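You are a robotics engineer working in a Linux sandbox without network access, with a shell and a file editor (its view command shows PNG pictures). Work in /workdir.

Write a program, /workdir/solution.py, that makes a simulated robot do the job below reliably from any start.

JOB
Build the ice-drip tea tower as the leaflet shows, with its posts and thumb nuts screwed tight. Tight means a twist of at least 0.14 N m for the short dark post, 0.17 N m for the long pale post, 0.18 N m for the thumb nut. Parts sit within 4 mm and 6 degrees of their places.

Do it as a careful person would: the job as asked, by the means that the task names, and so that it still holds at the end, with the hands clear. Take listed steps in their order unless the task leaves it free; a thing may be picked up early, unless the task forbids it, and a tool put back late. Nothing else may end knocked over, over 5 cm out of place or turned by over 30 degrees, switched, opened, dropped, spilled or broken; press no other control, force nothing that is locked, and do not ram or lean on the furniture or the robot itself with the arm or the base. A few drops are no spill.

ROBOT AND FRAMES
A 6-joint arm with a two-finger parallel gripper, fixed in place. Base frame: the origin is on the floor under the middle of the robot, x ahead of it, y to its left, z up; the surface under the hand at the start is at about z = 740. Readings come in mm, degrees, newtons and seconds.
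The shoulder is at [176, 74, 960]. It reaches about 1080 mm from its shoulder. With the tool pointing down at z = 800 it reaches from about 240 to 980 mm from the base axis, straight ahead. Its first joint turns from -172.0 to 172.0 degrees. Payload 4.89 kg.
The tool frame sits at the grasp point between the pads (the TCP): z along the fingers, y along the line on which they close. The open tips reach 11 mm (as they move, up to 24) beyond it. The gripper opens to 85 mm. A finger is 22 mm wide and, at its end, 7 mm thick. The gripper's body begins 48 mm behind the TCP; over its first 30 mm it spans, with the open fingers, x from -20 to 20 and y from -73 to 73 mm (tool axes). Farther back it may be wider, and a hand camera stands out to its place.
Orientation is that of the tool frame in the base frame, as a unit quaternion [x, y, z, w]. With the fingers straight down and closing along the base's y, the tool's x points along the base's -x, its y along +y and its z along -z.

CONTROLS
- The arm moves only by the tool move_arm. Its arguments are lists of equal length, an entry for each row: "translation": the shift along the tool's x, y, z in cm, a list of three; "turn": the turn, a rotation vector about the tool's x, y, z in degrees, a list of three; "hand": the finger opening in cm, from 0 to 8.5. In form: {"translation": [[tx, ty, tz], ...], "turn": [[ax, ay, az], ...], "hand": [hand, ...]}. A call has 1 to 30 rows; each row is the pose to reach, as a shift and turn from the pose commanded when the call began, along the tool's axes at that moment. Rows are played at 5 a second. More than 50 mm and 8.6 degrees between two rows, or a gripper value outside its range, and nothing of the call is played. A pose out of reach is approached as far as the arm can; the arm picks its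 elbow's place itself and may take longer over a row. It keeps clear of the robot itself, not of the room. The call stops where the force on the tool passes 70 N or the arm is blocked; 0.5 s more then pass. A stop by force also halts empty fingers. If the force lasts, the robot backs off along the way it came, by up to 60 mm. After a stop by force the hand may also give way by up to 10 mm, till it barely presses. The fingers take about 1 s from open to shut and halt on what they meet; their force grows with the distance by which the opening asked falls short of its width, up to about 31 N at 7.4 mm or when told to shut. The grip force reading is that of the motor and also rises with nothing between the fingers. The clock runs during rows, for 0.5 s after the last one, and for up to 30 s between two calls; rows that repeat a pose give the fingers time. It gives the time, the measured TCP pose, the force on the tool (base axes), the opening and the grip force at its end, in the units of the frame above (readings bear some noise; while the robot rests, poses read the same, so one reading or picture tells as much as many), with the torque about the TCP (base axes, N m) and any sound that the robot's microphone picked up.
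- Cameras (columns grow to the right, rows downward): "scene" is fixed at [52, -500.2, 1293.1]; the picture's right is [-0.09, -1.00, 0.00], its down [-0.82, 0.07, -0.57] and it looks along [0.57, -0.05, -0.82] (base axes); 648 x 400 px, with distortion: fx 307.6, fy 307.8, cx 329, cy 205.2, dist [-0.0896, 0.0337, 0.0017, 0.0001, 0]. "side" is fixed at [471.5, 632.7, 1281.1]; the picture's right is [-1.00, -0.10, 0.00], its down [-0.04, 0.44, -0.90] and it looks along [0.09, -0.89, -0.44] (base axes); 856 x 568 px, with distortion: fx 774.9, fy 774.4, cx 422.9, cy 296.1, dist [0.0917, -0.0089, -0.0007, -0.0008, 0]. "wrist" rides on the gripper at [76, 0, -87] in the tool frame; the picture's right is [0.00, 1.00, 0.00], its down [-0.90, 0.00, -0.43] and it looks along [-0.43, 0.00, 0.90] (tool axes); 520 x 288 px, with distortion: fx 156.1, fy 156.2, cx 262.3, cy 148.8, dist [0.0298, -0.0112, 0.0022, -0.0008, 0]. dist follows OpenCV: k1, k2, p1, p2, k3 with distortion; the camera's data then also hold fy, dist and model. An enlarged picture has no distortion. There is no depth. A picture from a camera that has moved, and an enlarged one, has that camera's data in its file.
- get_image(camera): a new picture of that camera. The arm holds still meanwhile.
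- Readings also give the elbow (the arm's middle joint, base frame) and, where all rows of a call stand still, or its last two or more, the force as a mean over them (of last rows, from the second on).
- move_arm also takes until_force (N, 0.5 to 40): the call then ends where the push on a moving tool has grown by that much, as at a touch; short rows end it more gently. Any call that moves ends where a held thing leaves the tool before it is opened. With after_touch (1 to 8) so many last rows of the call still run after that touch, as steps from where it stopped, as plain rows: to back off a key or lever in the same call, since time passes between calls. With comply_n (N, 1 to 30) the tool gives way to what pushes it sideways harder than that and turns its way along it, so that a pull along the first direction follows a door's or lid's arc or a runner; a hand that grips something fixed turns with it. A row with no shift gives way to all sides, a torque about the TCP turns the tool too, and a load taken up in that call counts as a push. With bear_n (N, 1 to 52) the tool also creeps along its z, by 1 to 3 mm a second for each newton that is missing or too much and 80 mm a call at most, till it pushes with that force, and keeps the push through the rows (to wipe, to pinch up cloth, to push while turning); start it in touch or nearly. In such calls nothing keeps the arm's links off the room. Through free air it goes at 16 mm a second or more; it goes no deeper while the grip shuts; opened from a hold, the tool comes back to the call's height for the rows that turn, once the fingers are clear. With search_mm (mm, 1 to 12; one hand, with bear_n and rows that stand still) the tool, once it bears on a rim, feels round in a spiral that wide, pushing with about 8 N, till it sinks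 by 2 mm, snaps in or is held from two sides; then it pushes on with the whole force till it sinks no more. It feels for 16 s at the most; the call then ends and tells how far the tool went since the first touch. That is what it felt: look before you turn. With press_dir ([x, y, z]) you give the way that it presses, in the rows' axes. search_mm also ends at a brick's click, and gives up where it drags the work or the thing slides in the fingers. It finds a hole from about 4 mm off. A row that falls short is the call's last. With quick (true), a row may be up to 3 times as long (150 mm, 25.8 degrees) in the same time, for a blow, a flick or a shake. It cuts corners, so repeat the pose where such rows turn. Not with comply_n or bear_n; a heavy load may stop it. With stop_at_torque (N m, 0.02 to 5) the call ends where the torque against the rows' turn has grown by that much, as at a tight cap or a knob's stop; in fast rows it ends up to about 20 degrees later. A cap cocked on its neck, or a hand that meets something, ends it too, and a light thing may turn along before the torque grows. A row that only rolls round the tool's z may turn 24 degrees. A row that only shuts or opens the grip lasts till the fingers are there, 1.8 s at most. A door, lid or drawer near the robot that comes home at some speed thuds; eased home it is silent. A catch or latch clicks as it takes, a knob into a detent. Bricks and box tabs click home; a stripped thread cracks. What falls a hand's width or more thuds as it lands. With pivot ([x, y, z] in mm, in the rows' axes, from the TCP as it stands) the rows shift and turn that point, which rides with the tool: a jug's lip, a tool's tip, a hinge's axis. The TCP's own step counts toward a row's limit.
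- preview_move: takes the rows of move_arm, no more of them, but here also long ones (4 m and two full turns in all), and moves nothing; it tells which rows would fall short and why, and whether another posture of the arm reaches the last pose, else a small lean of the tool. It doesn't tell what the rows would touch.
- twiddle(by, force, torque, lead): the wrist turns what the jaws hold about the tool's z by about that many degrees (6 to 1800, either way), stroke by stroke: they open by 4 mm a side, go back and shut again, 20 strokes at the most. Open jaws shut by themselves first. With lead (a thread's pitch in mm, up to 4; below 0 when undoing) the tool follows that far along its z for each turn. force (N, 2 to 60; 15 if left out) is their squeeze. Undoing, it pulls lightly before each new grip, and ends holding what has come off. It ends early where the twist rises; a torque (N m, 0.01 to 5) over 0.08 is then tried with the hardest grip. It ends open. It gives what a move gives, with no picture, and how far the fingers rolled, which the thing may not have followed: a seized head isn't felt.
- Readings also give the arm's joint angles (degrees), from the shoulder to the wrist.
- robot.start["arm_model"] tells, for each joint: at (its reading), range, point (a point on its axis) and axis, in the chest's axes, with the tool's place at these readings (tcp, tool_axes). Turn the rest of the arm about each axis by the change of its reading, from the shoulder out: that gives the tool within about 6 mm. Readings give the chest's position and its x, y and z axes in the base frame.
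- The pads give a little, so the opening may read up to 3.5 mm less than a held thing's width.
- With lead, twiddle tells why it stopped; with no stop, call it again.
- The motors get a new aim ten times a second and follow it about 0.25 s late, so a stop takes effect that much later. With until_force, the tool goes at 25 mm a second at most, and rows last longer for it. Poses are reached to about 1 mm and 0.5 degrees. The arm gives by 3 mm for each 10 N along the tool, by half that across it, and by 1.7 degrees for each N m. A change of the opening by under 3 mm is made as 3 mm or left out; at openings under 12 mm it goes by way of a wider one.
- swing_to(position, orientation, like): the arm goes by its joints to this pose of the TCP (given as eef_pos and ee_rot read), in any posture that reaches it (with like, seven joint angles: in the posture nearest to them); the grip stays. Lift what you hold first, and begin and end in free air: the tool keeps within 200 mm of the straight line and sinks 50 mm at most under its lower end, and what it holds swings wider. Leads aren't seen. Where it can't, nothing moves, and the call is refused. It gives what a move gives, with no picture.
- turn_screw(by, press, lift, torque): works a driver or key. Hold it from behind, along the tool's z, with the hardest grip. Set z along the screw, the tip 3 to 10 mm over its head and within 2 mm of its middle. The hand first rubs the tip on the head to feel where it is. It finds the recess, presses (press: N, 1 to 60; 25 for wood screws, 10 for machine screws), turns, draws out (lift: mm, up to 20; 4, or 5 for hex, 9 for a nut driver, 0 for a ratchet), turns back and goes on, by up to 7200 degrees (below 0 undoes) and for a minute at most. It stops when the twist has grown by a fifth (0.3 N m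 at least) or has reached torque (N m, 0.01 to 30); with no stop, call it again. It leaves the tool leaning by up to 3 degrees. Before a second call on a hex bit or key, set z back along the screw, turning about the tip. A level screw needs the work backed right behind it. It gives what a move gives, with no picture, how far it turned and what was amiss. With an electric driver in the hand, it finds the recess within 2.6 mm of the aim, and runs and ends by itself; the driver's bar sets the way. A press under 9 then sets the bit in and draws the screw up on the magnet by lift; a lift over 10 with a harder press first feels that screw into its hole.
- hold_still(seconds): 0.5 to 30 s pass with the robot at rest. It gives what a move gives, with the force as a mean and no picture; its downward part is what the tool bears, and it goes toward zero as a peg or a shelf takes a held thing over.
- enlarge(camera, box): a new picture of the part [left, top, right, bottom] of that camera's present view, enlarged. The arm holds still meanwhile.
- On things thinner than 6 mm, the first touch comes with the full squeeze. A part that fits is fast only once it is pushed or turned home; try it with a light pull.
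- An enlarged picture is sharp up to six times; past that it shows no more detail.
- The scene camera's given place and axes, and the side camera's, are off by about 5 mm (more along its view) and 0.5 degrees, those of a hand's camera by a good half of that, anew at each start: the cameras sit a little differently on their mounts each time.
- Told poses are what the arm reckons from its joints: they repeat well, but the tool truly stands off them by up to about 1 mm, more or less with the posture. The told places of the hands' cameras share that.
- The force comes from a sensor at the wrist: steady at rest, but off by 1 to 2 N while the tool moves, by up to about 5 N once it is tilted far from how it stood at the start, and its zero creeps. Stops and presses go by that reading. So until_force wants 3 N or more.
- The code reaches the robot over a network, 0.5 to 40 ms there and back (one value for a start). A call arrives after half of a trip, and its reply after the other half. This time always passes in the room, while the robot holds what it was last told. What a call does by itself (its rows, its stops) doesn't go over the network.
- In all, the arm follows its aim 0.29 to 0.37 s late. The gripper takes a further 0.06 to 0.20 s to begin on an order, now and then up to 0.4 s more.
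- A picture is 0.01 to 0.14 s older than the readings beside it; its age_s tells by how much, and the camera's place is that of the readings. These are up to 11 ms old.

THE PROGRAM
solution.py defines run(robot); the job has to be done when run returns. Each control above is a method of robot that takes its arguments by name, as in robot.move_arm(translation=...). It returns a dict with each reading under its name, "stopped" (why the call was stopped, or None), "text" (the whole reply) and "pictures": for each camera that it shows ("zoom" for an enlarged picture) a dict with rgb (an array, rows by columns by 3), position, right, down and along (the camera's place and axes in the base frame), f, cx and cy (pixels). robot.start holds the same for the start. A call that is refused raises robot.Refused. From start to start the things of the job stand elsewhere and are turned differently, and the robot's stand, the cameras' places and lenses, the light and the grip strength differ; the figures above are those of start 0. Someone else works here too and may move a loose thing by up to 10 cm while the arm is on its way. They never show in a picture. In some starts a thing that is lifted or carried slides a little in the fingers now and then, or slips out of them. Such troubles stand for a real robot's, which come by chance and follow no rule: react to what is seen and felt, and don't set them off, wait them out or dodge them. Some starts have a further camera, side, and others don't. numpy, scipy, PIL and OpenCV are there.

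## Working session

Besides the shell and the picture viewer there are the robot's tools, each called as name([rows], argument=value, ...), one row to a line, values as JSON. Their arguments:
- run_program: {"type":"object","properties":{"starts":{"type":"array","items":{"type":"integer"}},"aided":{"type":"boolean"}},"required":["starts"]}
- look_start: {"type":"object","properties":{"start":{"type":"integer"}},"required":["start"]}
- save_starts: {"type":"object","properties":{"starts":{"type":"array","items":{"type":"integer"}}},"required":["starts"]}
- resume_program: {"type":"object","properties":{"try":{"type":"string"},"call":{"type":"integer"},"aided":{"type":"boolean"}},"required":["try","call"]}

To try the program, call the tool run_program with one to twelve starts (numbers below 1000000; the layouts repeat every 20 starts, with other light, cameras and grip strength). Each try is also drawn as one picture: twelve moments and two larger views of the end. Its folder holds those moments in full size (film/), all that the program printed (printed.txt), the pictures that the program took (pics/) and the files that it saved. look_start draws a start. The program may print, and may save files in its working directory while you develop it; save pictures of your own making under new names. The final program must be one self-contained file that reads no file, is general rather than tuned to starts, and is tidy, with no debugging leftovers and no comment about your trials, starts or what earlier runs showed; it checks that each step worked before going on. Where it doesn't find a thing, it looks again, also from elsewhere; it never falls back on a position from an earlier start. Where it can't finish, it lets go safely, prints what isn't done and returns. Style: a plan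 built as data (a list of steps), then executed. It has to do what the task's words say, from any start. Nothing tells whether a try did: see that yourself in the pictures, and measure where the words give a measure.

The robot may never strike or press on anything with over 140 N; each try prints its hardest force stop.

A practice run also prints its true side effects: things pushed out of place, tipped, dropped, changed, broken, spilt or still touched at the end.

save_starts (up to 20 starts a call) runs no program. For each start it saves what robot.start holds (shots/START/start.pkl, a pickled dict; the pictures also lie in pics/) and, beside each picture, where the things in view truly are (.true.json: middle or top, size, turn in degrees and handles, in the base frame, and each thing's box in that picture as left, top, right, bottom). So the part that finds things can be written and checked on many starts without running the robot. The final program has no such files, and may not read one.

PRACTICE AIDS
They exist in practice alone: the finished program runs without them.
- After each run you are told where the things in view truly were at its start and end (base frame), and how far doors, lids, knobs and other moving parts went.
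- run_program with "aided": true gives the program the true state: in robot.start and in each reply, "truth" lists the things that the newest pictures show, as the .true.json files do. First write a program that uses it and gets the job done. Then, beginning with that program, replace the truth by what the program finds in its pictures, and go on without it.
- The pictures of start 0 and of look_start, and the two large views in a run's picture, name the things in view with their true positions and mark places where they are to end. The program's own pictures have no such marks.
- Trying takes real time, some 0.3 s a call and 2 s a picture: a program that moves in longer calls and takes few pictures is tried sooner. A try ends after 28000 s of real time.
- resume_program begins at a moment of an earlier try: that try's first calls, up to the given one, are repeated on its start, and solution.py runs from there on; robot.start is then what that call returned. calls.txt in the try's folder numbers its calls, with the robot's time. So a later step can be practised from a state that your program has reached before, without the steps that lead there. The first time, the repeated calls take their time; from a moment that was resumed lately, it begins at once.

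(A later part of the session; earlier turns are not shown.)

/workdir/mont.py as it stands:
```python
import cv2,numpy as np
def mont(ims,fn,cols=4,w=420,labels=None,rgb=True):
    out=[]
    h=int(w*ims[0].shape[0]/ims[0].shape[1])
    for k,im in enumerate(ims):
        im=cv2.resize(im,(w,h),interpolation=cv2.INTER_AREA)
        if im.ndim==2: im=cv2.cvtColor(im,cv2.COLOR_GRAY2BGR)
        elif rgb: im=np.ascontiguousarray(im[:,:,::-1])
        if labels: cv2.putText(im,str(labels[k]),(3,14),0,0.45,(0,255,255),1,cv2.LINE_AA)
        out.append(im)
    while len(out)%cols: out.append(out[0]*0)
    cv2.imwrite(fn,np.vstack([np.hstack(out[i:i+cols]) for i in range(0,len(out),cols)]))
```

```bash
cd /workdir && cat src/d_view.py src/c_shapes.py
```

```text
# ----------------------------------------------------------------------------
# Pictures, and fitting shapes to their edges
# ----------------------------------------------------------------------------

class View:
    """One picture with its camera. `mount` corrects the told camera pose, `covers` are solids in the way."""

    def __init__(self, picture, mount, covers=()):
        axes = Rotation.from_matrix(np.column_stack([picture[k] for k in ('right', 'down', 'along')]))
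        self.told = pose(picture['position'], axes.as_matrix())
        self.mount, self.covers = mount, list(covers)
        self.f, self.centre = picture['f'], np.array([picture['cx'], picture['cy']])
        self.dist = picture.get('dist')
        self.rgb = cv2.GaussianBlur(picture['rgb'].astype(np.float32), (0, 0), 0.8)
        self.size = np.array(self.rgb.shape[1::-1])
        self.fields = {}

    @property
    def pose(self):
        return self.told @ self.mount

    @property
    def eye(self):
        return self.pose[:3, 3]

    def project(self, points, camera=None):
        local = apply(inverse(self.pose if camera is None else camera), points)
        flat = np.clip(local[..., :2] / np.maximum(local[..., 2:], 1e-3), -3, 3)
        if self.dist is not None:
            square = (flat ** 2).sum(-1, keepdims=True)
            flat = flat * (1 + self.dist[0] * square + self.dist[1] * square ** 2)
        return flat * self.f + self.centre

    def inside(self, pixels, margin=2.0):
        return np.all((pixels >= margin) & (pixels <= self.size - 1 - margin), -1)

    def scale(self, point):
        """Pixels to a millimetre at this point."""
        return self.f / max(apply(inverse(self.pose), point)[2], 30.0)

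    @staticmethod
    def sample(image, pixels):
        pixels = np.ascontiguousarray(pixels, np.float32)
        return cv2.remap(image, pixels, None, cv2.INTER_LINEAR, borderMode=cv2.BORDER_REPLICATE)

    def outline(self, shape, place, covers=()):
        """The shape's visible edge points, their pixels and the edges' normals in the picture."""
        points, tangents = shape.edges(place, self.eye, self.covers + list(covers))
        pixels = self.project(points)
        along = self.project(points + tangents * 0.1) - pixels + 1e-9
        return points, pixels, unit(along[:, ::-1] * [1, -1])

    def claimed(self, things, kind):
        """The pixels that known things take up, save for those that a part of this kind may stand in front of."""
        mask = np.zeros(self.rgb.shape[:2], np.uint8)
        for thing in things:
            if thing.kind.colour == kind.colour or kind.colour in ('grey', 'print') or thing.name == 'leaflet':
                if apply(inverse(self.pose), thing.corners)[:, 2].min() > 20:
                    cv2.fillConvexPoly(mask, cv2.convexHull(self.project(thing.corners).round().astype(np.int32)), 1)
        return cv2.dilate(mask, np.ones((7, 7), np.uint8)) > 0

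    def field(self, blur):
        """Edge strength and doubled edge direction, as a vector of length up to one per pixel."""
        blur = 2 ** (round(2 * np.log2(max(blur, 0.5))) / 2)
        if blur not in self.fields:
            logs = np.log(self.rgb + 14)
            dx, dy = (cv2.Sobel(logs, -1, i, 1 - i, scale=1 / 8) for i in (1, 0))
            vector = np.dstack([(dx * dx - dy * dy).mean(2), (2 * dx * dy).mean(2)])
            vector /= (dx * dx + dy * dy).mean(2, keepdims=True) + 0.02 ** 2
            self.fields[blur] = cv2.GaussianBlur(vector, (0, 0), blur) * np.hypot(1, blur / 1.6)
        return self.fields[blur]

    def match(self, pixels, normals, reach):
        """How far along each normal the likeliest edge lies, and how clear it is (0 to 1)."""
        steps = np.arange(-np.ceil(reach) - 1.5, np.ceil(reach) + 1.6, 0.5)
        side = normals[:, ::-1] * [1, -1]
        line = pixels[:, None] + steps[:, None] * normals[:, None]
        profile = sum(self.sample(self.rgb, line + s * side[:, None]) for s in (-1.2, 0, 1.2)) / 3
        slope = np.linalg.norm(profile[:, 2:] - profile[:, :-2], axis=2)
        contrast = slope[:, 1:-1] / (np.linalg.norm(profile[:, 2:-2], axis=2) + 24)
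        before, middle, after = slope[:, :-2], slope[:, 1:-1], slope[:, 2:]
        clear = np.where((middle >= before) & (middle > after), contrast ** 2 / (contrast ** 2 + 0.02 ** 2), 0)
        offsets = steps[2:-2] + 0.25 * (after - before) / np.maximum(2 * middle - before - after, 1e-6)
        best = (clear * np.exp(-0.7 * (steps[2:-2] / reach) ** 2)).argmax(1)
        rows = np.arange(len(pixels))
        return np.clip(offsets[rows, best], -reach - 1, reach + 1), clear[rows, best]


def nudged(place, frame, change):
    """The place after a small shift and turn, both given in the axes of `frame` and about its origin."""
    return frame @ pose(change[:3], turn(change[3:])) @ inverse(frame) @ place


def edge_pairs(view, shape, place, reach, covers=()):
    """Model points, the pixels of the edges found near them, the normals there, and weights."""
    points, pixels, normals = view.outline(shape, place, covers)
    keep = view.inside(pixels, 3)
    points, pixels, normals = points[keep], pixels[keep], normals[keep]
    if len(points) < 4:
        return None
    offsets, clear = view.match(pixels, normals, max(1.5, reach * view.scale(points.mean(0))))
    return points, pixels + offsets[:, None] * normals, normals, clear


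def misfit(view, pairs, move=None, camera=None):
    points, found, normals, _ = pairs
    return ((view.project(points if move is None else apply(move, points), camera) - found) * normals).sum(1)


def robust_step(residuals, weights, count, slack, spread, pull=None):
    """The change of `count` numbers that best lowers the residuals, outliers aside."""
    start = residuals(np.zeros(count))
    slopes = np.column_stack([(residuals(0.05 * e) - start) / 0.05 for e in np.eye(count)])
    change, pull = np.zeros(count), np.zeros(count) if pull is None else pull
    stiffness = 1 / np.asarray(slack, float) ** 2
    for width in (2 * spread, spread, spread):
        trust = weights / (1 + ((start + slopes @ change) / width) ** 2) ** 2
        change = np.linalg.solve(slopes.T @ (trust[:, None] * slopes) + np.diag(stiffness),
                                 -slopes.T @ (trust * start) - stiffness * pull)
    return change


REACHES = (3.0, 2.0, 1.2, 0.8, 0.6)


def refine(shape, place, views, slack, frame=None, covers=(), reaches=REACHES):
    """The place of the shape, fitted to the pictures.

    `slack` tells how freely it may shift and turn in `frame` (0: not at all), by default about its middle.
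    """
    frame = pose(apply(place, Z * shape.height / 2)) if frame is None else frame
    free = np.flatnonzero(slack)
    total = np.zeros(len(free))

    def move(change):
        full = np.zeros(6)
        full[free] = change
        return nudged(np.eye(4), frame, full)

    for reach in reaches:
        found = [(v, pairs) for v in views if (pairs := edge_pairs(v, shape, place, reach, covers)) is not None]
        if not found:
            break

        def residuals(change):
            return np.concatenate([misfit(v, pairs, move(change)) for v, pairs in found])

        width = max(0.8, 0.6 * reach * max(v.scale(frame[:3, 3]) for v, _ in found))
        change = robust_step(residuals, np.concatenate([pairs[3] for _, pairs in found]), len(free),
                             np.asarray(slack)[free], width, total)
        total += change
        place = move(change) @ place
    return place


def support(shape, place, views, covers=()):
    """The share of the shape's visible edges that the pictures bear out, and how many points that rests on."""
    hits = []
    for view in views:
        points, pixels, normals = view.outline(shape, place, covers)
        keep = view.inside(pixels, 3)
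        if keep.sum() >= 4:
            width = max(1.2, 0.5 * view.scale(place[:3, 3]))
            offsets, clear = view.match(pixels[keep], normals[keep], width)
            doubled = np.c_[normals[:, 0] ** 2 - normals[:, 1] ** 2, 2 * normals[:, 0] * normals[:, 1]][keep]
            vector = view.sample(view.field(0.5), (pixels[keep] + offsets[:, None] * normals[keep])[None])[0]
            aligned = np.clip((unit(vector + 1e-9) * doubled).sum(1), 0, 1) ** 2
            hits.append(clear * aligned * np.exp(-0.5 * (offsets / width) ** 2))
    hits = np.concatenate(hits) if hits else np.zeros(0)
    return (float(hits.mean()) if len(hits) else 0.0), len(hits)


def calibrate(mount, shape, place, views):
    """Corrects the hand camera's mount in place, on a thing that rests on the table. Returns the thing's place."""
    for reach in (5, 4, 3, 2, 1.5, 1, 0.7, 0.7):
        found = [(v, pairs) for v in views if (pairs := edge_pairs(v, shape, place, reach)) is not None]

        def move(change):
            return nudged(np.eye(4), pose(place[:3, 3]), [change[6], change[7], 0, 0, 0, change[8]])

        def residuals(change):
            camera = mount @ pose(change[:3], turn(change[3:6]))
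            return np.concatenate([misfit(v, pairs, move(change), v.told @ camera) for v, pairs in found])

        change = robust_step(residuals, np.concatenate([pairs[3] for _, pairs in found]), 9,
                             np.repeat([1.5, 0.2, 5.0], 3), max(0.9, reach * 0.8),
                             np.r_[mount[:3, 3], turn_vector(mount), np.zeros(3)])
        place = move(change) @ place
        mount[:] = mount @ pose(change[:3], turn(change[3:6]))
    return place


# ----------------------------------------------------------------------------
# Shapes: stacks of prisms and cylinders, with the edges that a camera can see
# ----------------------------------------------------------------------------

def polygon(radius, corners, phase=0.0):
    return np.array([radius * heading(phase + 360.0 * i / corners)[:2] for i in range(corners)])


def rectangle(length, width):
    return np.array([[1, 1], [-1, 1], [-1, -1], [1, -1]]) * [length / 2, width / 2]


def prism_planes(corners, bottom, top):
    """Rows (a, b, c, d) with a x + b y + c z + d <= 0 inside the prism."""
    sides = np.roll(corners, -1, 0) - corners
    normals = unit(np.c_[sides[:, 1], -sides[:, 0]])
    walls = np.c_[normals, np.zeros(len(corners)), -(normals * corners).sum(1)]
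    return np.vstack([walls, [0, 0, 1, -top], [0, 0, -1, bottom]])


def hidden(points, eye, solids, slack=0.6):
    """Which points lie behind or inside one of the convex solids, seen from the eye."""
    result = np.zeros(len(points), bool)
    for planes in solids:
        here = points @ planes[:, :3].T + planes[:, 3] + slack
        there = planes[:, :3] @ eye + planes[:, 3] + slack
        crossing = here / np.where(np.abs(here - there) < 1e-9, 1e-9, here - there)
        enter = np.where(here > 0, np.where(there > 0, 2.0, crossing), 0.0).max(1)
        leave = np.where((here <= 0) & (there > 0), crossing, 1.0).min(1)
        result |= enter < leave
    return result


class Shape:
    """A thing's form. The origin is the middle of its foot, and z runs up its axis."""

    def __init__(self, spacing=3.0):
        self.spacing = spacing
        self.samples = np.zeros((0, 4, 3))      # point, tangent, and the two adjoining faces' normals
        self.skin = np.zeros((0, 2, 3))         # point and normal
        self.cylinders, self.solids = [], []
        self.corners = np.zeros((0, 3))
        self.height = self.radius = 0.0

    def add_edge(self, points, tangents, first, second):
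        self.samples = np.vstack([self.samples, np.stack(np.broadcast_arrays(points, tangents, first, second), 1)])

    def add_skin(self, points, normals):
        self.skin = np.vstack([self.skin, np.stack(np.broadcast_arrays(points, normals), 1)])

    def along(self, a, b):
        count = max(2, int(np.linalg.norm(b - a) / self.spacing))
        return a + (b - a) * ((np.arange(count) + 0.5) / count)[:, None]

    def around(self, radius):
        count = max(8, int(2 * np.pi * radius / self.spacing))
        return np.c_[polygon(1.0, count), np.zeros(count)]

    def circle(self, radius, z, face=None, wall=True, x=0.0):
        """A circular edge, seen where its flat face or its outer wall faces the camera."""
        out = self.around(radius)
        first = out if face is None else face * Z
        self.add_edge(out * radius + [x, 0, z], np.cross(Z, out), first, out if wall else first)
        return self

    def hole(self, radius, z, face=1, x=0.0):
        return self.circle(radius, z, face, False, x)

    def add_solid(self, corners, bottom, top):
        self.solids.append(prism_planes(corners, bottom, top))
        self.corners = np.vstack([self.corners] + [np.c_[corners, np.full(len(corners), z)] for z in (bottom, top)])
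        self.height = max(self.height, top)
        self.radius = max(self.radius, np.linalg.norm(corners, axis=1).max())

    def cylinder(self, radius, bottom, top, ends=(-1, 1), x=0.0, skin=True):
        self.add_solid(polygon(radius, 16) + [x, 0], bottom, top)
        self.cylinders.append((radius, self.along(np.array([x, 0, bottom]), np.array([x, 0, top]))))
        for face in ends:
            self.circle(radius, top if face > 0 else bottom, face, x=x)
        if skin:
            out = self.around(radius)[::3]
            for z in np.linspace(bottom, top, 2 + int(np.ceil((top - bottom) / 14)))[1:-1]:
                self.add_skin(out * radius + [x, 0, z], out)
        return self

    def face(self, radius, z, side=1):
        """Points on a flat ring that show the thing's colour."""
        self.add_skin(self.around(radius)[::2] * radius + Z * z, side * Z)
        return self

    def prism(self, corners, bottom, top, skin=True):
        self.add_solid(corners, bottom, top)
        normals = self.solids[-1][:len(corners), :3]
        points = np.c_[corners, np.zeros(len(corners))]
        for i, (a, b) in enumerate(zip(points, np.roll(points, -1, 0))):
            self.add_edge(self.along(a, b) + Z * top, unit(b - a), normals[i], Z)
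            self.add_edge(self.along(a, b) + Z * bottom, unit(b - a), normals[i], -Z)
            self.add_edge(self.along(a + Z * bottom, a + Z * top), Z, normals[i], normals[i - 1])
            if skin:
                self.add_skin(self.along((a + b) / 2 + Z * bottom, (a + b) / 2 + Z * top)[1::3], normals[i])
        return self

    def board(self, length, width, bottom, top, rows=2):
        self.prism(rectangle(length, width), bottom, top, skin=False)
        spots = np.array([[x * length, y * width, 0]
                          for x in np.linspace(-0.45, 0.45, 10) for y in np.linspace(-0.4, 0.4, rows)])
        self.add_skin(spots + Z * top, Z)
        self.add_skin(spots + Z * bottom, -Z)
        return self

    def join(self, other, place):
        """Adds the edges and the bulk of another shape that stands upright at this place."""
        self.samples = np.vstack([self.samples, other.samples @ place[:3, :3].T + np.outer([1, 0, 0, 0], place[:3, 3])])
        self.cylinders += [(radius, apply(place, axis)) for radius, axis in other.cylinders]
        self.solids += other.placed(place)
        self.corners = np.vstack([self.corners, apply(place, other.corners)])
        self.height, self.radius = self.corners[:, 2].max(), max(self.radius, other.radius)

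    def edges(self, place, eye, covers=()):
        """Points and tangents of the edges seen from the eye when the thing is at this place."""
        local = apply(inverse(place), eye)
        point, tangent, first, second = self.samples.transpose(1, 0, 2)
        rays = unit(local - point)
        facing = np.maximum((rays * first).sum(1), (rays * second).sum(1)) > 0.08
        points, tangents = [point[facing]], [tangent[facing]]
        for radius, axis in self.cylinders:
            out = (local - axis[0]) * [1, 1, 0]
            distance = np.linalg.norm(out)
            if distance > radius * 1.05:
                slant = radius / distance
                for side in (-1, 1):
                    outline = slant * out + side * np.sqrt(1 - slant ** 2) * np.cross(Z, out)
                    points.append(axis + radius * outline / distance)
                    tangents.append(np.broadcast_to(Z, axis.shape))
        points, tangents = np.vstack(points), np.vstack(tangents)
        seen = ~hidden(points, local, self.solids)
        points, tangents = apply(place, points[seen]), tangents[seen] @ place[:3, :3].T
        seen = ~hidden(points, eye, covers, -1.0)
        return points[seen], tangents[seen]

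    def surface(self, place, eye, covers=()):
        """Points of the thing's surface seen from the eye."""
        local = apply(inverse(place), eye)
        point, normal = self.skin.transpose(1, 0, 2)
        point = point[(unit(local - point) * normal).sum(1) > 0.3]
        point = apply(place, point[~hidden(point, local, self.solids)])
        return point[~hidden(point, eye, covers, -1.0)]

    def placed(self, place):
        return [planes @ inverse(place) for planes in self.solids]


STUD = 75.0         # the studs' distance from the tower's axis
BASE_TOP = 24.0
FOOT = 12.0         # the length of a post's brass foot


def post_shape(length):
    corners = polygon(14.43, 6, 30)
    shape = Shape().prism(corners, 0, length).cylinder(3.9, length, length + 19, (), skin=False)
    points = np.c_[corners, np.full(6, FOOT)]
    for a, b, normal in zip(points, np.roll(points, -1, 0), shape.solids[0][:, :3]):
        shape.add_edge(shape.along(a, b), unit(b - a), normal, normal)
    return shape.hole(3.1, length + 20).face(9, length).hole(4.5, 0, -1)


def glass_shape(bottom, top, bore, marks):
    shape = Shape().cylinder(28, bottom, top).hole(bore, top).face(12, top)
    for z in marks:
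        shape.circle(27.9, z)
    return shape


def nut_shape():
    shape = Shape(2.0).cylinder(14.2, 0, 13.5, (-1,)).cylinder(12.2, 16.9, 17, (1,), skin=False)
    return shape.face(8, 17).face(9, 0, -1).hole(4.5, 0, -1)


def needle_shape():
    shape = Shape(2.0).cylinder(9.8, 84.5, 98, (-1,)).cylinder(9.25, 101.9, 102, (1,), skin=False).face(5, 102)
    shape.cylinder(2.9, 14, 84, (), skin=False)
    shape.spacing = 0.4
    return shape.cylinder(1.5, 0, 2, (-1,), skin=False)


SHAPES = {
    'base': Shape(5.0).board(204, 116, 0, BASE_TOP).hole(29.5, BASE_TOP)
    .cylinder(3.9, BASE_TOP, 33, (), STUD, False).hole(3.1, 34, x=STUD)
    .cylinder(3.9, BASE_TOP, 33, (), -STUD, False).hole(3.1, 34, x=-STUD),
    'shelf': Shape(4.0).board(192, 54, 0, 10).hole(15.2, 10).hole(4.8, 10, x=STUD).hole(4.8, 10, x=-STUD),
    'rack': Shape(5.0).board(230, 68, 0, 32).hole(9, 32, x=-15).hole(9, 32, x=75),
    'leaflet': Shape(8.0).board(300, 420, 0, 2, rows=8),
    'dark post': post_shape(78),
    'pale post': post_shape(94),
    'beaker': glass_shape(0, 66, 25.8, (18, 36, 54)),
    'ice funnel': glass_shape(26, 92, 25.3, (45, 63, 81)).cylinder(7.5, 0, 26, (), skin=False),
    'leaf funnel': Shape().cylinder(24, 26, 72).hole(21.3, 72).cylinder(7.5, 0, 26, (), skin=False),
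    'ring': Shape().cylinder(21, 9, 18).cylinder(14.5, 0, 9, (), skin=False).hole(10.5, 18).face(16, 18)
    .face(18, 9, -1).hole(8.3, 0, -1).hole(12.5, 0, -1),
    'basket': Shape().cylinder(24.5, 28, 36).cylinder(20, 0, 28, ()).hole(18.9, 36).face(21.7, 36),
    'plate': Shape().cylinder(22, 7, 16).cylinder(17.5, 0, 7, (), skin=False).hole(18, 16).face(20, 16).face(16, 16)
    .face(12, 0, -1).hole(16, 0, -1),
    'lid': Shape().cylinder(28, 7, 17).cylinder(24.3, 0, 7, (), skin=False).hole(7, 17).face(20, 17)
    .face(15, 0, -1).hole(22.5, 0, -1),
    'nut': nut_shape(),
    'needle': needle_shape(),
}
```

```bash
cd /workdir && cat src/e_find.py; cat dev.py sh.py
```

```text
# ----------------------------------------------------------------------------
# Finding things
# ----------------------------------------------------------------------------

CELL = 4.0
GRID = np.stack([*np.meshgrid(np.arange(-1100, 1400, CELL), np.arange(-1300, 1300, CELL), indexing='ij')], -1)
GRID = np.dstack([GRID, np.full(GRID.shape[:2], TABLE)])


def chroma(rgb):
    logs = np.log(rgb + 6.0)
    return np.stack([logs[..., 0] - logs[..., 1], logs[..., 2] - logs[..., 1]], -1)


def commonest_chroma(rgb):
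    """The chroma that most of the fairly bright and fairly grey pixels share."""
    values = chroma(rgb[rgb[..., 1] > 45])
    counts, *sides = np.histogram2d(*values.T, bins=(40, 50), range=[[-0.2, 0.2], [-0.3, 0.2]])
    peak = np.unravel_index(ndimage.gaussian_filter(counts, 1.5).argmax(), counts.shape)
    rough = np.array([side[i] + 0.005 for side, i in zip(sides, peak)])
    return np.median(values[np.linalg.norm(values - rough, axis=1) < 0.06], axis=0)


def largest_patch(mask):
    labels, count = ndimage.label(mask)
    return labels == 1 + np.bincount(labels.ravel(), minlength=2)[1:].argmax()


def table_votes(view, grey):
    """For each cell of the grid: above zero where the picture shows bare table, below where it shows other things."""
    pixels = view.project(GRID)
    rgb = view.sample(view.rgb, pixels)
    bare = (np.linalg.norm(chroma(rgb) - grey, axis=-1) < 0.09) & (rgb[..., 1] > 35)
    return view.inside(pixels) * np.where(bare, 1, -0.6)


def table_top(votes):
    """The cells that the table's top covers, as far as it has been seen."""
    bare = largest_patch(ndimage.binary_opening(votes > 0, iterations=5))
    top = np.zeros(bare.shape, np.uint8)
    if bare.any():
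        cv2.fillConvexPoly(top, cv2.convexHull(np.argwhere(bare)[:, ::-1].astype(np.int32)), 1)
    return top > 0


def ramp(values, zero, one):
    return np.clip((values - zero) / (one - zero), 0, 1)


# How well a pixel suits a colour, from its red and blue (both against the table's) and its brightness.
COLOURS = {
    'red': lambda r, b, light: ramp(r, 0.45, 0.7) * ramp(b + 0.6 * r, -0.05, 0.15),
    'blue': lambda r, b, light: ramp(b, 0.07, 0.2),
    'glass': lambda r, b, light: ramp(r, -0.025, -0.07) * ramp(b, 0.2, 0.1),
    'brown': lambda r, b, light: ramp(r, 0.12, 0.24) * ramp(b + 1.5 * r, -0.08, 0.05) * ramp(b + 0.45 * r, 0.2, 0.05),
    'pale': lambda r, b, light: ramp(r, 0.07, 0.13) * ramp(b + 1.2 * r, 0.05, -0.03) * ramp(b, -0.9, -0.65),
    'brass': lambda r, b, light: ramp(b + 2.2 * np.maximum(r, 0), -0.03, -0.2) * ramp(b, -0.15, -0.3),
    'grey': lambda r, b, light: ramp(np.abs(r - 0.05), 0.13, 0.08) * ramp(np.abs(b + 0.05), 0.2, 0.12),
    'slate': lambda r, b, light: ramp(np.abs(r - 0.04), 0.14, 0.08) * ramp(np.abs(b), 0.2, 0.12) * ramp(light, 1.1, 0.5),
    'print': lambda r, b, light: ramp(np.abs(r - 0.07), 0.09, 0.04) * ramp(np.abs(b + 0.07), 0.2, 0.12),
    'black': lambda r, b, light: ramp(light, 0.55, 0.3) * ramp(r, 0.45, 0.3),
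}


class Kind:
    """What the parts of one name share: colour, number, the turn after which they look the same, ways to rest."""

    def __init__(self, name, colour, count, symmetry, tilts, rare_tilts=(), shape=None):
        self.name, self.colour, self.count, self.symmetry = name, colour, count, symmetry
        self.tilts, self.rare_tilts = tilts, rare_tilts
        self.shape = shape or SHAPES[name]


KINDS = {kind.name: kind for kind in (
    Kind('base', 'slate', 1, 180, (0,)),
    Kind('rack', 'pale', 1, 360, (0,)),
    Kind('shelf', 'brown', 2, 180, (0,)),
    Kind('leaflet', 'print', 1, 360, (60,)),
    Kind('ring', 'red', 2, 0, (0,), (180,)),
    Kind('plate', 'blue', 1, 0, (0,), (180,)),
    Kind('dark post', 'brown', 2, 60, (90,), (0,)),
    Kind('lid', 'brown', 1, 0, (0,), (180,)),
    Kind('pale post', 'pale', 2, 60, (0,), (90,)),
    Kind('nut', 'brass', 2, 0, (0,), (180, 90)),
    Kind('beaker', 'glass', 1, 0, (0,), (90, 180)),
    Kind('ice funnel', 'glass', 1, 0, (0, 90), (51, 180)),
    Kind('basket', 'grey', 1, 0, (0,), (82, 180)),
    Kind('leaf funnel', 'grey', 1, 0, (0, 90, 57), (180,)),
    Kind('needle', 'black', 1, 0, (0,), (85,)),
)}
SURE = 0.6      # a score above which no better candidate is sought
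RAISED = {'shelf': 12.0, 'needle': 5.0}     # by the slats and by the rack's floor


class Thing:
    def __init__(self, kind, place, score=1.0):
        self.kind, self.name, self.shape = kind, kind.name, kind.shape
        self.place, self.score = place, score

    @property
    def middle(self):
        return apply(self.place, Z * self.shape.height / 2)

    @property
    def tilt(self):
        return angle_between(self.place[:3, 2], Z)

    @property
    def lying(self):
        return 20 < self.tilt < 160

    @property
    def corners(self):
        return apply(self.place, self.shape.corners)

    @property
    def solids(self):
        return self.shape.placed(self.place)


def solids_near(things, point):
    return [solid for thing in things if flat_distance(thing.middle, point) < 120 + thing.shape.radius
            for solid in thing.solids]


def clearance(points, solids):
    """How far each point lies outside the nearest of the convex solids (a little less near corners)."""
    result = np.full(points.shape[:-1], np.inf)
    for planes in solids:
        result = np.minimum(result, (points @ planes[:, :3].T + planes[:, 3]).max(-1))
    return result


def resting(kind, spot, yaw, tilt, floor=TABLE):
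    """The place of a part that rests on the floor with its middle over the spot."""
    rotation = turn(Z * yaw) @ turn(Y * tilt)
    middle = rotation[:, 2] * kind.shape.height / 2
    lowest = (kind.shape.corners @ rotation[2]).min()
    return pose([spot[0] - middle[0], spot[1] - middle[1], floor - lowest], rotation)


class Finder:
    """Looks for parts in pictures: colour proposes spots, edges settle the place."""

    def __init__(self, grey, table):
        self.grey = grey
        self.cells = table
        self.box = ndimage.find_objects(table.astype(int))[0]

    def on_table(self, points):
        cells = np.clip(((points - GRID[0, 0])[..., :2] / CELL).round().astype(int), 0, np.array(GRID.shape[:2]) - 1)
        return self.cells[cells[..., 0], cells[..., 1]]

    def tint(self, view, colour):
        """How well each pixel of the view suits the colour."""
        if 'shades' not in view.fields:
            shades = chroma(view.rgb) - self.grey
            bare = (np.linalg.norm(shades, axis=2) < 0.06) & (view.rgb[..., 1] > 35)
            level = 100.0
            if bare.mean() > 0.15:
                shades, level = shades - np.median(shades[bare], axis=0), np.percentile(view.rgb[bare, 1], 65)
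            view.fields['shades'] = shades[..., 0], shades[..., 1], view.rgb[..., 1] / level
        if colour not in view.fields:
            values = COLOURS[colour](*view.fields['shades']).astype(np.float32)
            if colour == 'print':
                busy = cv2.GaussianBlur(np.linalg.norm(view.field(0.5), axis=2), (0, 0), 8)
                values = np.minimum(1, 1.5 * cv2.GaussianBlur(values, (0, 0), 4)) * ramp(busy, 0.15, 0.35)
            view.fields[colour] = values.astype(np.float32)
        return view.fields[colour]

    def spots(self, kind, height, views, others, area=None):
        """Spots that are worth a closer search, the likeliest first."""
        places = GRID[self.box] + Z * height
        free = self.cells[self.box].copy()
        if area is not None:
            free &= np.linalg.norm((places - area[0])[..., :2], axis=-1) < area[1]
        points = places[free]
        total, seen = np.zeros((2, len(points)))
        for view in views:
            pixels = view.project(points)
            values = self.tint(view, kind.colour) * ~view.claimed(others, kind)
            if kind.colour == 'grey':
                values = values * np.linalg.norm(view.field(0.5), axis=2) ** 2
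            inside = view.inside(pixels)
            behind = view.eye + (points[inside] - view.eye) * (view.eye[2] - TABLE) / (view.eye[2] - TABLE - height)
            weight = np.where(self.on_table(behind), 1.0, 0.15)
            total[inside] += weight * values[tuple(pixels[inside].round().astype(int).T[::-1])]
            seen += inside
        likely = np.zeros(free.shape)
        likely[free] = total / (seen + 0.3)
        size = min(kind.shape.radius, 50.0) * 0.6 / CELL
        likely = ndimage.gaussian_filter(likely, size) - 0.7 * ndimage.gaussian_filter(likely, 4 * size)
        peaks = (likely == ndimage.maximum_filter(likely, int(3 * size) | 1)) & free & (likely > 0.02)
        return places[peaks][np.argsort(-likely[peaks])]

    @staticmethod
    def best_views(point, views, count=4):
        def framing(view):
            pixel = view.project(point)
            return min(40.0, np.minimum(pixel, view.size - pixel).min() / view.scale(point)) + view.scale(point)
        return [v for v in sorted(views, key=framing, reverse=True)[:count] if framing(v) > 0]

    def sweep(self, kind, place, views, radius, step, covers=(), plane=(X, Y)):
        """The best shift of the place in the plane within the radius, and its merit."""
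        line = np.arange(-radius, radius + 0.1, step)
        shifts = np.array([[x, y] for x in line for y in line if x * x + y * y <= 1.2 * radius ** 2]) @ plane
        edge, edges, tint, tints = np.zeros((4, len(shifts)))
        for view in views:
            points, _, normals = view.outline(kind.shape, place, covers)
            if len(points) > 3:
                some = slice(None, None, 1 + len(points) // 90)
                doubled = np.c_[normals[:, 0] ** 2 - normals[:, 1] ** 2, 2 * normals[:, 0] * normals[:, 1]][some]
                pixels = view.project(points[some] + shifts[:, None])
                field = view.field(0.45 * step * view.scale(place[:3, 3]))
                edge += ((view.sample(field, pixels) * doubled).sum(2) * view.inside(pixels)).sum(1)
                edges += view.inside(pixels).sum(1)
            points = kind.shape.surface(place, view.eye, view.covers + list(covers))
            if len(points):
                pixels = view.project(points + shifts[:, None])
                tint += (view.sample(self.tint(view, kind.colour), pixels) * view.inside(pixels)).sum(1)
                tints += view.inside(pixels).sum(1)
        merit = edge / (edges + 15) + 0.4 * tint / (tints + 3)
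        return shifted(place, shifts[merit.argmax()]), merit.max()

    def judge(self, kind, place, views, covers=()):
        """From 0 to 1: how well edges and colour bear out a part at this place."""
        share, count = support(kind.shape, place, views, covers)
        tints = [np.zeros(0)]
        for view in views:
            pixels = view.project(kind.shape.surface(place, view.eye, view.covers + list(covers)))
            if view.inside(pixels).any():
                tints.append(view.sample(self.tint(view, kind.colour), pixels[view.inside(pixels)][None])[0])
        tints = np.concatenate(tints)
        colour = (tints.sum() + 0.5) / (len(tints) + 1)
        return share * count / (count + 6) * float(ramp(colour, 0.05, 0.5))

    def settle(self, kind, place, views, others):
        """A part refined from a place that is right to a few millimetres, still resting as it does."""
        covers = solids_near(others, place[:3, 3])
        round_ = kind.symmetry == 0 and abs(place[2, 2]) > 0.99
        slack = [8, 8, 0, 0, 0, 0 if round_ else 8]
        coarse = (9.0, 6.0, 4.0) if kind.shape.radius > 200 else ()
        place = refine(kind.shape, place, views, slack, covers=covers, reaches=coarse + REACHES)
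        return Thing(kind, place, self.judge(kind, place, views, covers))

    def search(self, kind, spot, tilt, floor, views, others):
        """The part that best explains the pictures near the spot, with this tilt."""
        size = kind.shape.radius
        radius, step, stride = (170, 14, 6) if size > 200 else (45, 5, 6) if size > 60 else (24, 4, 12)
        period = kind.symmetry if tilt % 180 == 0 else 360
        yaws = np.arange(0, max(period, 1), stride)
        if kind.name == 'leaflet':
            yaws = bearing(-spot) + np.arange(-60, 61, stride)
        views = self.best_views(np.array([*spot[:2], floor + 20]), views)
        tried = [self.sweep(kind, resting(kind, spot, yaw, tilt, floor), views[:3], radius, step) for yaw in yaws]
        tried.sort(key=lambda item: -item[1])
        found = [self.settle(kind, self.sweep(kind, place, views, step, step / 2)[0], views, others)
                 for place, _ in tried[:3]]
        best = max(found, key=lambda thing: thing.score)
        if tilt == 90 or kind.name == 'rack':
            body = pose(apply(best.place, kind.shape.skin[:, 0]).mean(0))
            other = self.sweep(kind, nudged(best.place, body, [0, 0, 0, 0, 0, 180]), views, 12, 2)[0]
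            best = max(best, self.settle(kind, other, views, others), key=lambda thing: thing.score)
        return best

    def candidates(self, kind, tilts, views, others, area=None, floor=None, limit=4, enough=1):
        """Places where a part of this kind may be, the best first."""
        found = []
        for tilt in tilts:
            level = TABLE + RAISED.get(kind.name, 0) * (tilt == 0) if floor is None else floor
            place = resting(kind, (0, 0), 0, tilt, level)
            height = min(np.percentile(apply(place, kind.shape.skin[:, 0])[:, 2], 70), level + 90) - TABLE
            for spot in self.spots(kind, height, views, others, area)[:limit]:
                sure = [t for t in found if t.score > SURE]
                if len(sure) < enough and not any(flat_distance(t.middle, spot) < 25 for t in sure):
                    thing = self.search(kind, spot, tilt, level, views, others)
                    if not any(overlap(thing, other) for other in others + sure):
                        found.append(thing)
        return sorted(found, key=lambda thing: -thing.score)

    def inventory(self, views, things, kinds, least):
        """Adds to the things what the pictures show of these kinds. Returns the doubtful candidates."""
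        doubtful = []
        for kind in kinds:
            while lacking := kind.count - sum(t.kind is kind for t in things):
                found = self.candidates(kind, kind.tilts, views, things, enough=lacking)
                if not found or found[0].score < least:
                    doubtful += found[:lacking + 2]
                    break
                for thing in found[:lacking]:
                    if thing.score >= least and not any(overlap(thing, other) for other in things):
                        things.append(thing)
        return doubtful

    def propped(self, thing, views, others):
        """The thing with its height and tilt left free, where that explains the pictures clearly better."""
        kind, covers = thing.kind, solids_near(others, thing.middle)
        step = min(15.0, 500 / max(kind.shape.radius, kind.shape.height / 2))
        best, bar = thing, thing.score + 0.06
        for tip in [np.zeros(3)] + [size * step * heading(a) for size in (1, 2) for a in range(0, 360, 60)]:
            place = nudged(thing.place, pose(thing.middle), [0, 0, 0, *tip])
            place = shifted(place, Z * (thing.corners[:, 2].min() - apply(place, kind.shape.corners)[:, 2].min()))
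            place = self.sweep(kind, place, views, 12, 2, covers)[0]
            place = refine(kind.shape, place, views, [6, 6, 6, 8, 8, 8], covers=covers, reaches=(4.0,) + REACHES)
            score = self.judge(kind, place, views, covers)
            if score > bar and apply(place, kind.shape.corners)[:, 2].min() > TABLE - 3:
                best, bar = Thing(kind, place, score), score
        return best

    def locate(self, kind, views, others, area, guesses=()):
        """A part that may have come to rest anyhow in the area (a spot and a radius), or None."""
        floors = {TABLE, TABLE + RAISED.get(kind.name, 0)}
        floors |= {round(other.corners[:, 2].max() - 10 * (other.name == 'base')) for other in others
                   if other.name in ('base', 'rack', 'shelf') and flat_distance(other.middle, area[0]) < 170}
        found = [self.settle(kind, place, views, others) for place in guesses]
        for floor in sorted(floors):
            if not any(thing.score > SURE for thing in found):
                found += self.candidates(kind, kind.tilts + kind.rare_tilts, views, others, area, floor)
        found.sort(key=lambda thing: -thing.score)
        found = [self.propped(thing, views, others) for thing in found[:1 if found and found[0].score > SURE else 3]]
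        return max((thing for thing in found if thing.score > 0.35), key=lambda thing: thing.score, default=None)


def overlap(a, b):
    """Whether two things cannot both be where they are thought to be."""
    if {a.name, b.name} == {'needle', 'rack'}:
        return False
    return any(clearance(apply(p.place, np.vstack([p.shape.skin[:, 0], Z * p.shape.height * 0.7])), q.solids).min() < -2.5
               for p, q in ((a, b), (b, a)))
import pickle,glob,sys,time,json,os
from mont import mont
for f in sorted(glob.glob('/workdir/src/[a-y]_*.py')): exec(compile(open(f).read(),f,'exec'))
np.set_printoptions(precision=2,suppress=True,linewidth=170)
NAMES={'tower base':'base','glass beaker':'beaker','tower shelf':'shelf','seat ring':'ring','leaf funnel':'leaf funnel','leaf basket':'basket','drip plate':'plate','ice funnel':'ice funnel','funnel lid':'lid','valve needle':'needle','short dark post':'dark post','long pale post':'pale post','thumb nut':'nut'}
def draw(view,items,zoom=1,crop=None):
    im=(255*np.clip(view.rgb/255*1.3,0,1)).astype(np.uint8)
    im=cv2.resize(im,None,fx=zoom,fy=zoom,interpolation=cv2.INTER_CUBIC)
    for sh,T in items:
        p,uv,n=view.outline(sh,T)
        for q in uv[view.inside(uv,0)]:
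            q=(q+0.5)*zoom-0.5
            cv2.circle(im,(int(q[0]*16),int(q[1]*16)),10,(0,255,0),-1,cv2.LINE_AA,4)
    if crop:
        c=(view.project(crop[0])+0.5)*zoom;r=crop[1]*view.scale(crop[0])*zoom
        im=cv2.getRectSubPix(im,(int(2*r),int(2*r)),tuple(map(float,c)))
    return im
def tpose(t):
    n=NAMES[t['name']]
    return n,pose([*t['centre'][:2],t['foot_top_z'][0]],turn(Z*t['yaw']))
def loadview(run,n):
    d=pickle.load(open(f'/workdir/runs/{run}/views/{n:03d}.pkl','rb'));st=d['state'];T=d['told']
    pic=dict(rgb=cv2.imdecode(d['rgb'],1),position=T[:3,3],right=T[:3,0],down=T[:3,1],along=T[:3,2],f=d['f'],cx=d['centre'][0],cy=d['centre'][1])
    v=View(pic,st['mount'],d['covers']);v.raw=pic['rgb'];v.st=st;v.tool=st['tool']
    v.things=[Thing(KINDS[n],p,s) for n,p,s in st['things']]
    v.held=None if st['held'] is None else v.things[st['held']]
    if v.held: v.held.place=st['tool']@st['hold']
    return v
def show(run,ns,fn='v/a.png',cols=2,w=800,overlay=True,gain=1.5):
    ims=[]
    for n in ns:
        v=loadview(run,n);z=2
        im=cv2.resize((255*np.clip(v.raw/255*gain,0,1)**0.85).astype(np.uint8),None,fx=z,fy=z,interpolation=cv2.INTER_CUBIC)
        for t in v.things if overlay else ():
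            if apply(inverse(v.pose),t.middle)[2]<20: continue
            p,uv,_=v.outline(t.shape,t.place,[s for o in v.things if o is not t for s in o.solids])
            for q in uv[v.inside(uv,0)]:
                q=(q+0.5)*z-0.5;cv2.circle(im,(int(q[0]*16),int(q[1]*16)),20,(0,255,0),-1,cv2.LINE_AA,4)
        ims.append(im)
    mont(ims,fn,cols=cols,w=w,labels=list(ns))
from dev import *
a=sys.argv[2:];ov='-n' not in a;a=[x for x in a if x!='-n'];cols=2 if len(a)<=6 else 3
show(sys.argv[1],[int(x) for x in a],cols=cols,w=1600//cols,overlay=ov)
```

```bash
cd /workdir && python3 sh.py 013_start55 14 15 16 17 22 24; for r in 52 56 57; do grep -h "mount\|<base" runs/013_start$r/log.txt | head -2; done
```

```text
[  43.2 c35 p17]  mount [-0.6 -1.4 -2.7] r[-0.1 -0.1  0.1] bias [-0.35 -0.75  0.  ]
[  43.2 c35 p17]      <base [ 637.  -358.6  756.5] tilt0 s0.70>
[  58.1 c40 p19]  mount [-0.1 -1.6 -2.1] r[-0.2 -0.2  0.1] bias [0.22 1.31 0.  ]
[  58.1 c40 p19]      <base [ 546.5 -465.1  756.5] tilt0 s0.81>
[  65.5 c41 p19]  mount [ 3.8 -1.5  4.9] r[-0.4  0.   0.2] bias [-0.76 -0.44  0.  ]
[  65.5 c41 p19]      <base [ 608.8 -382.9  756.5] tilt0 s0.54>
```

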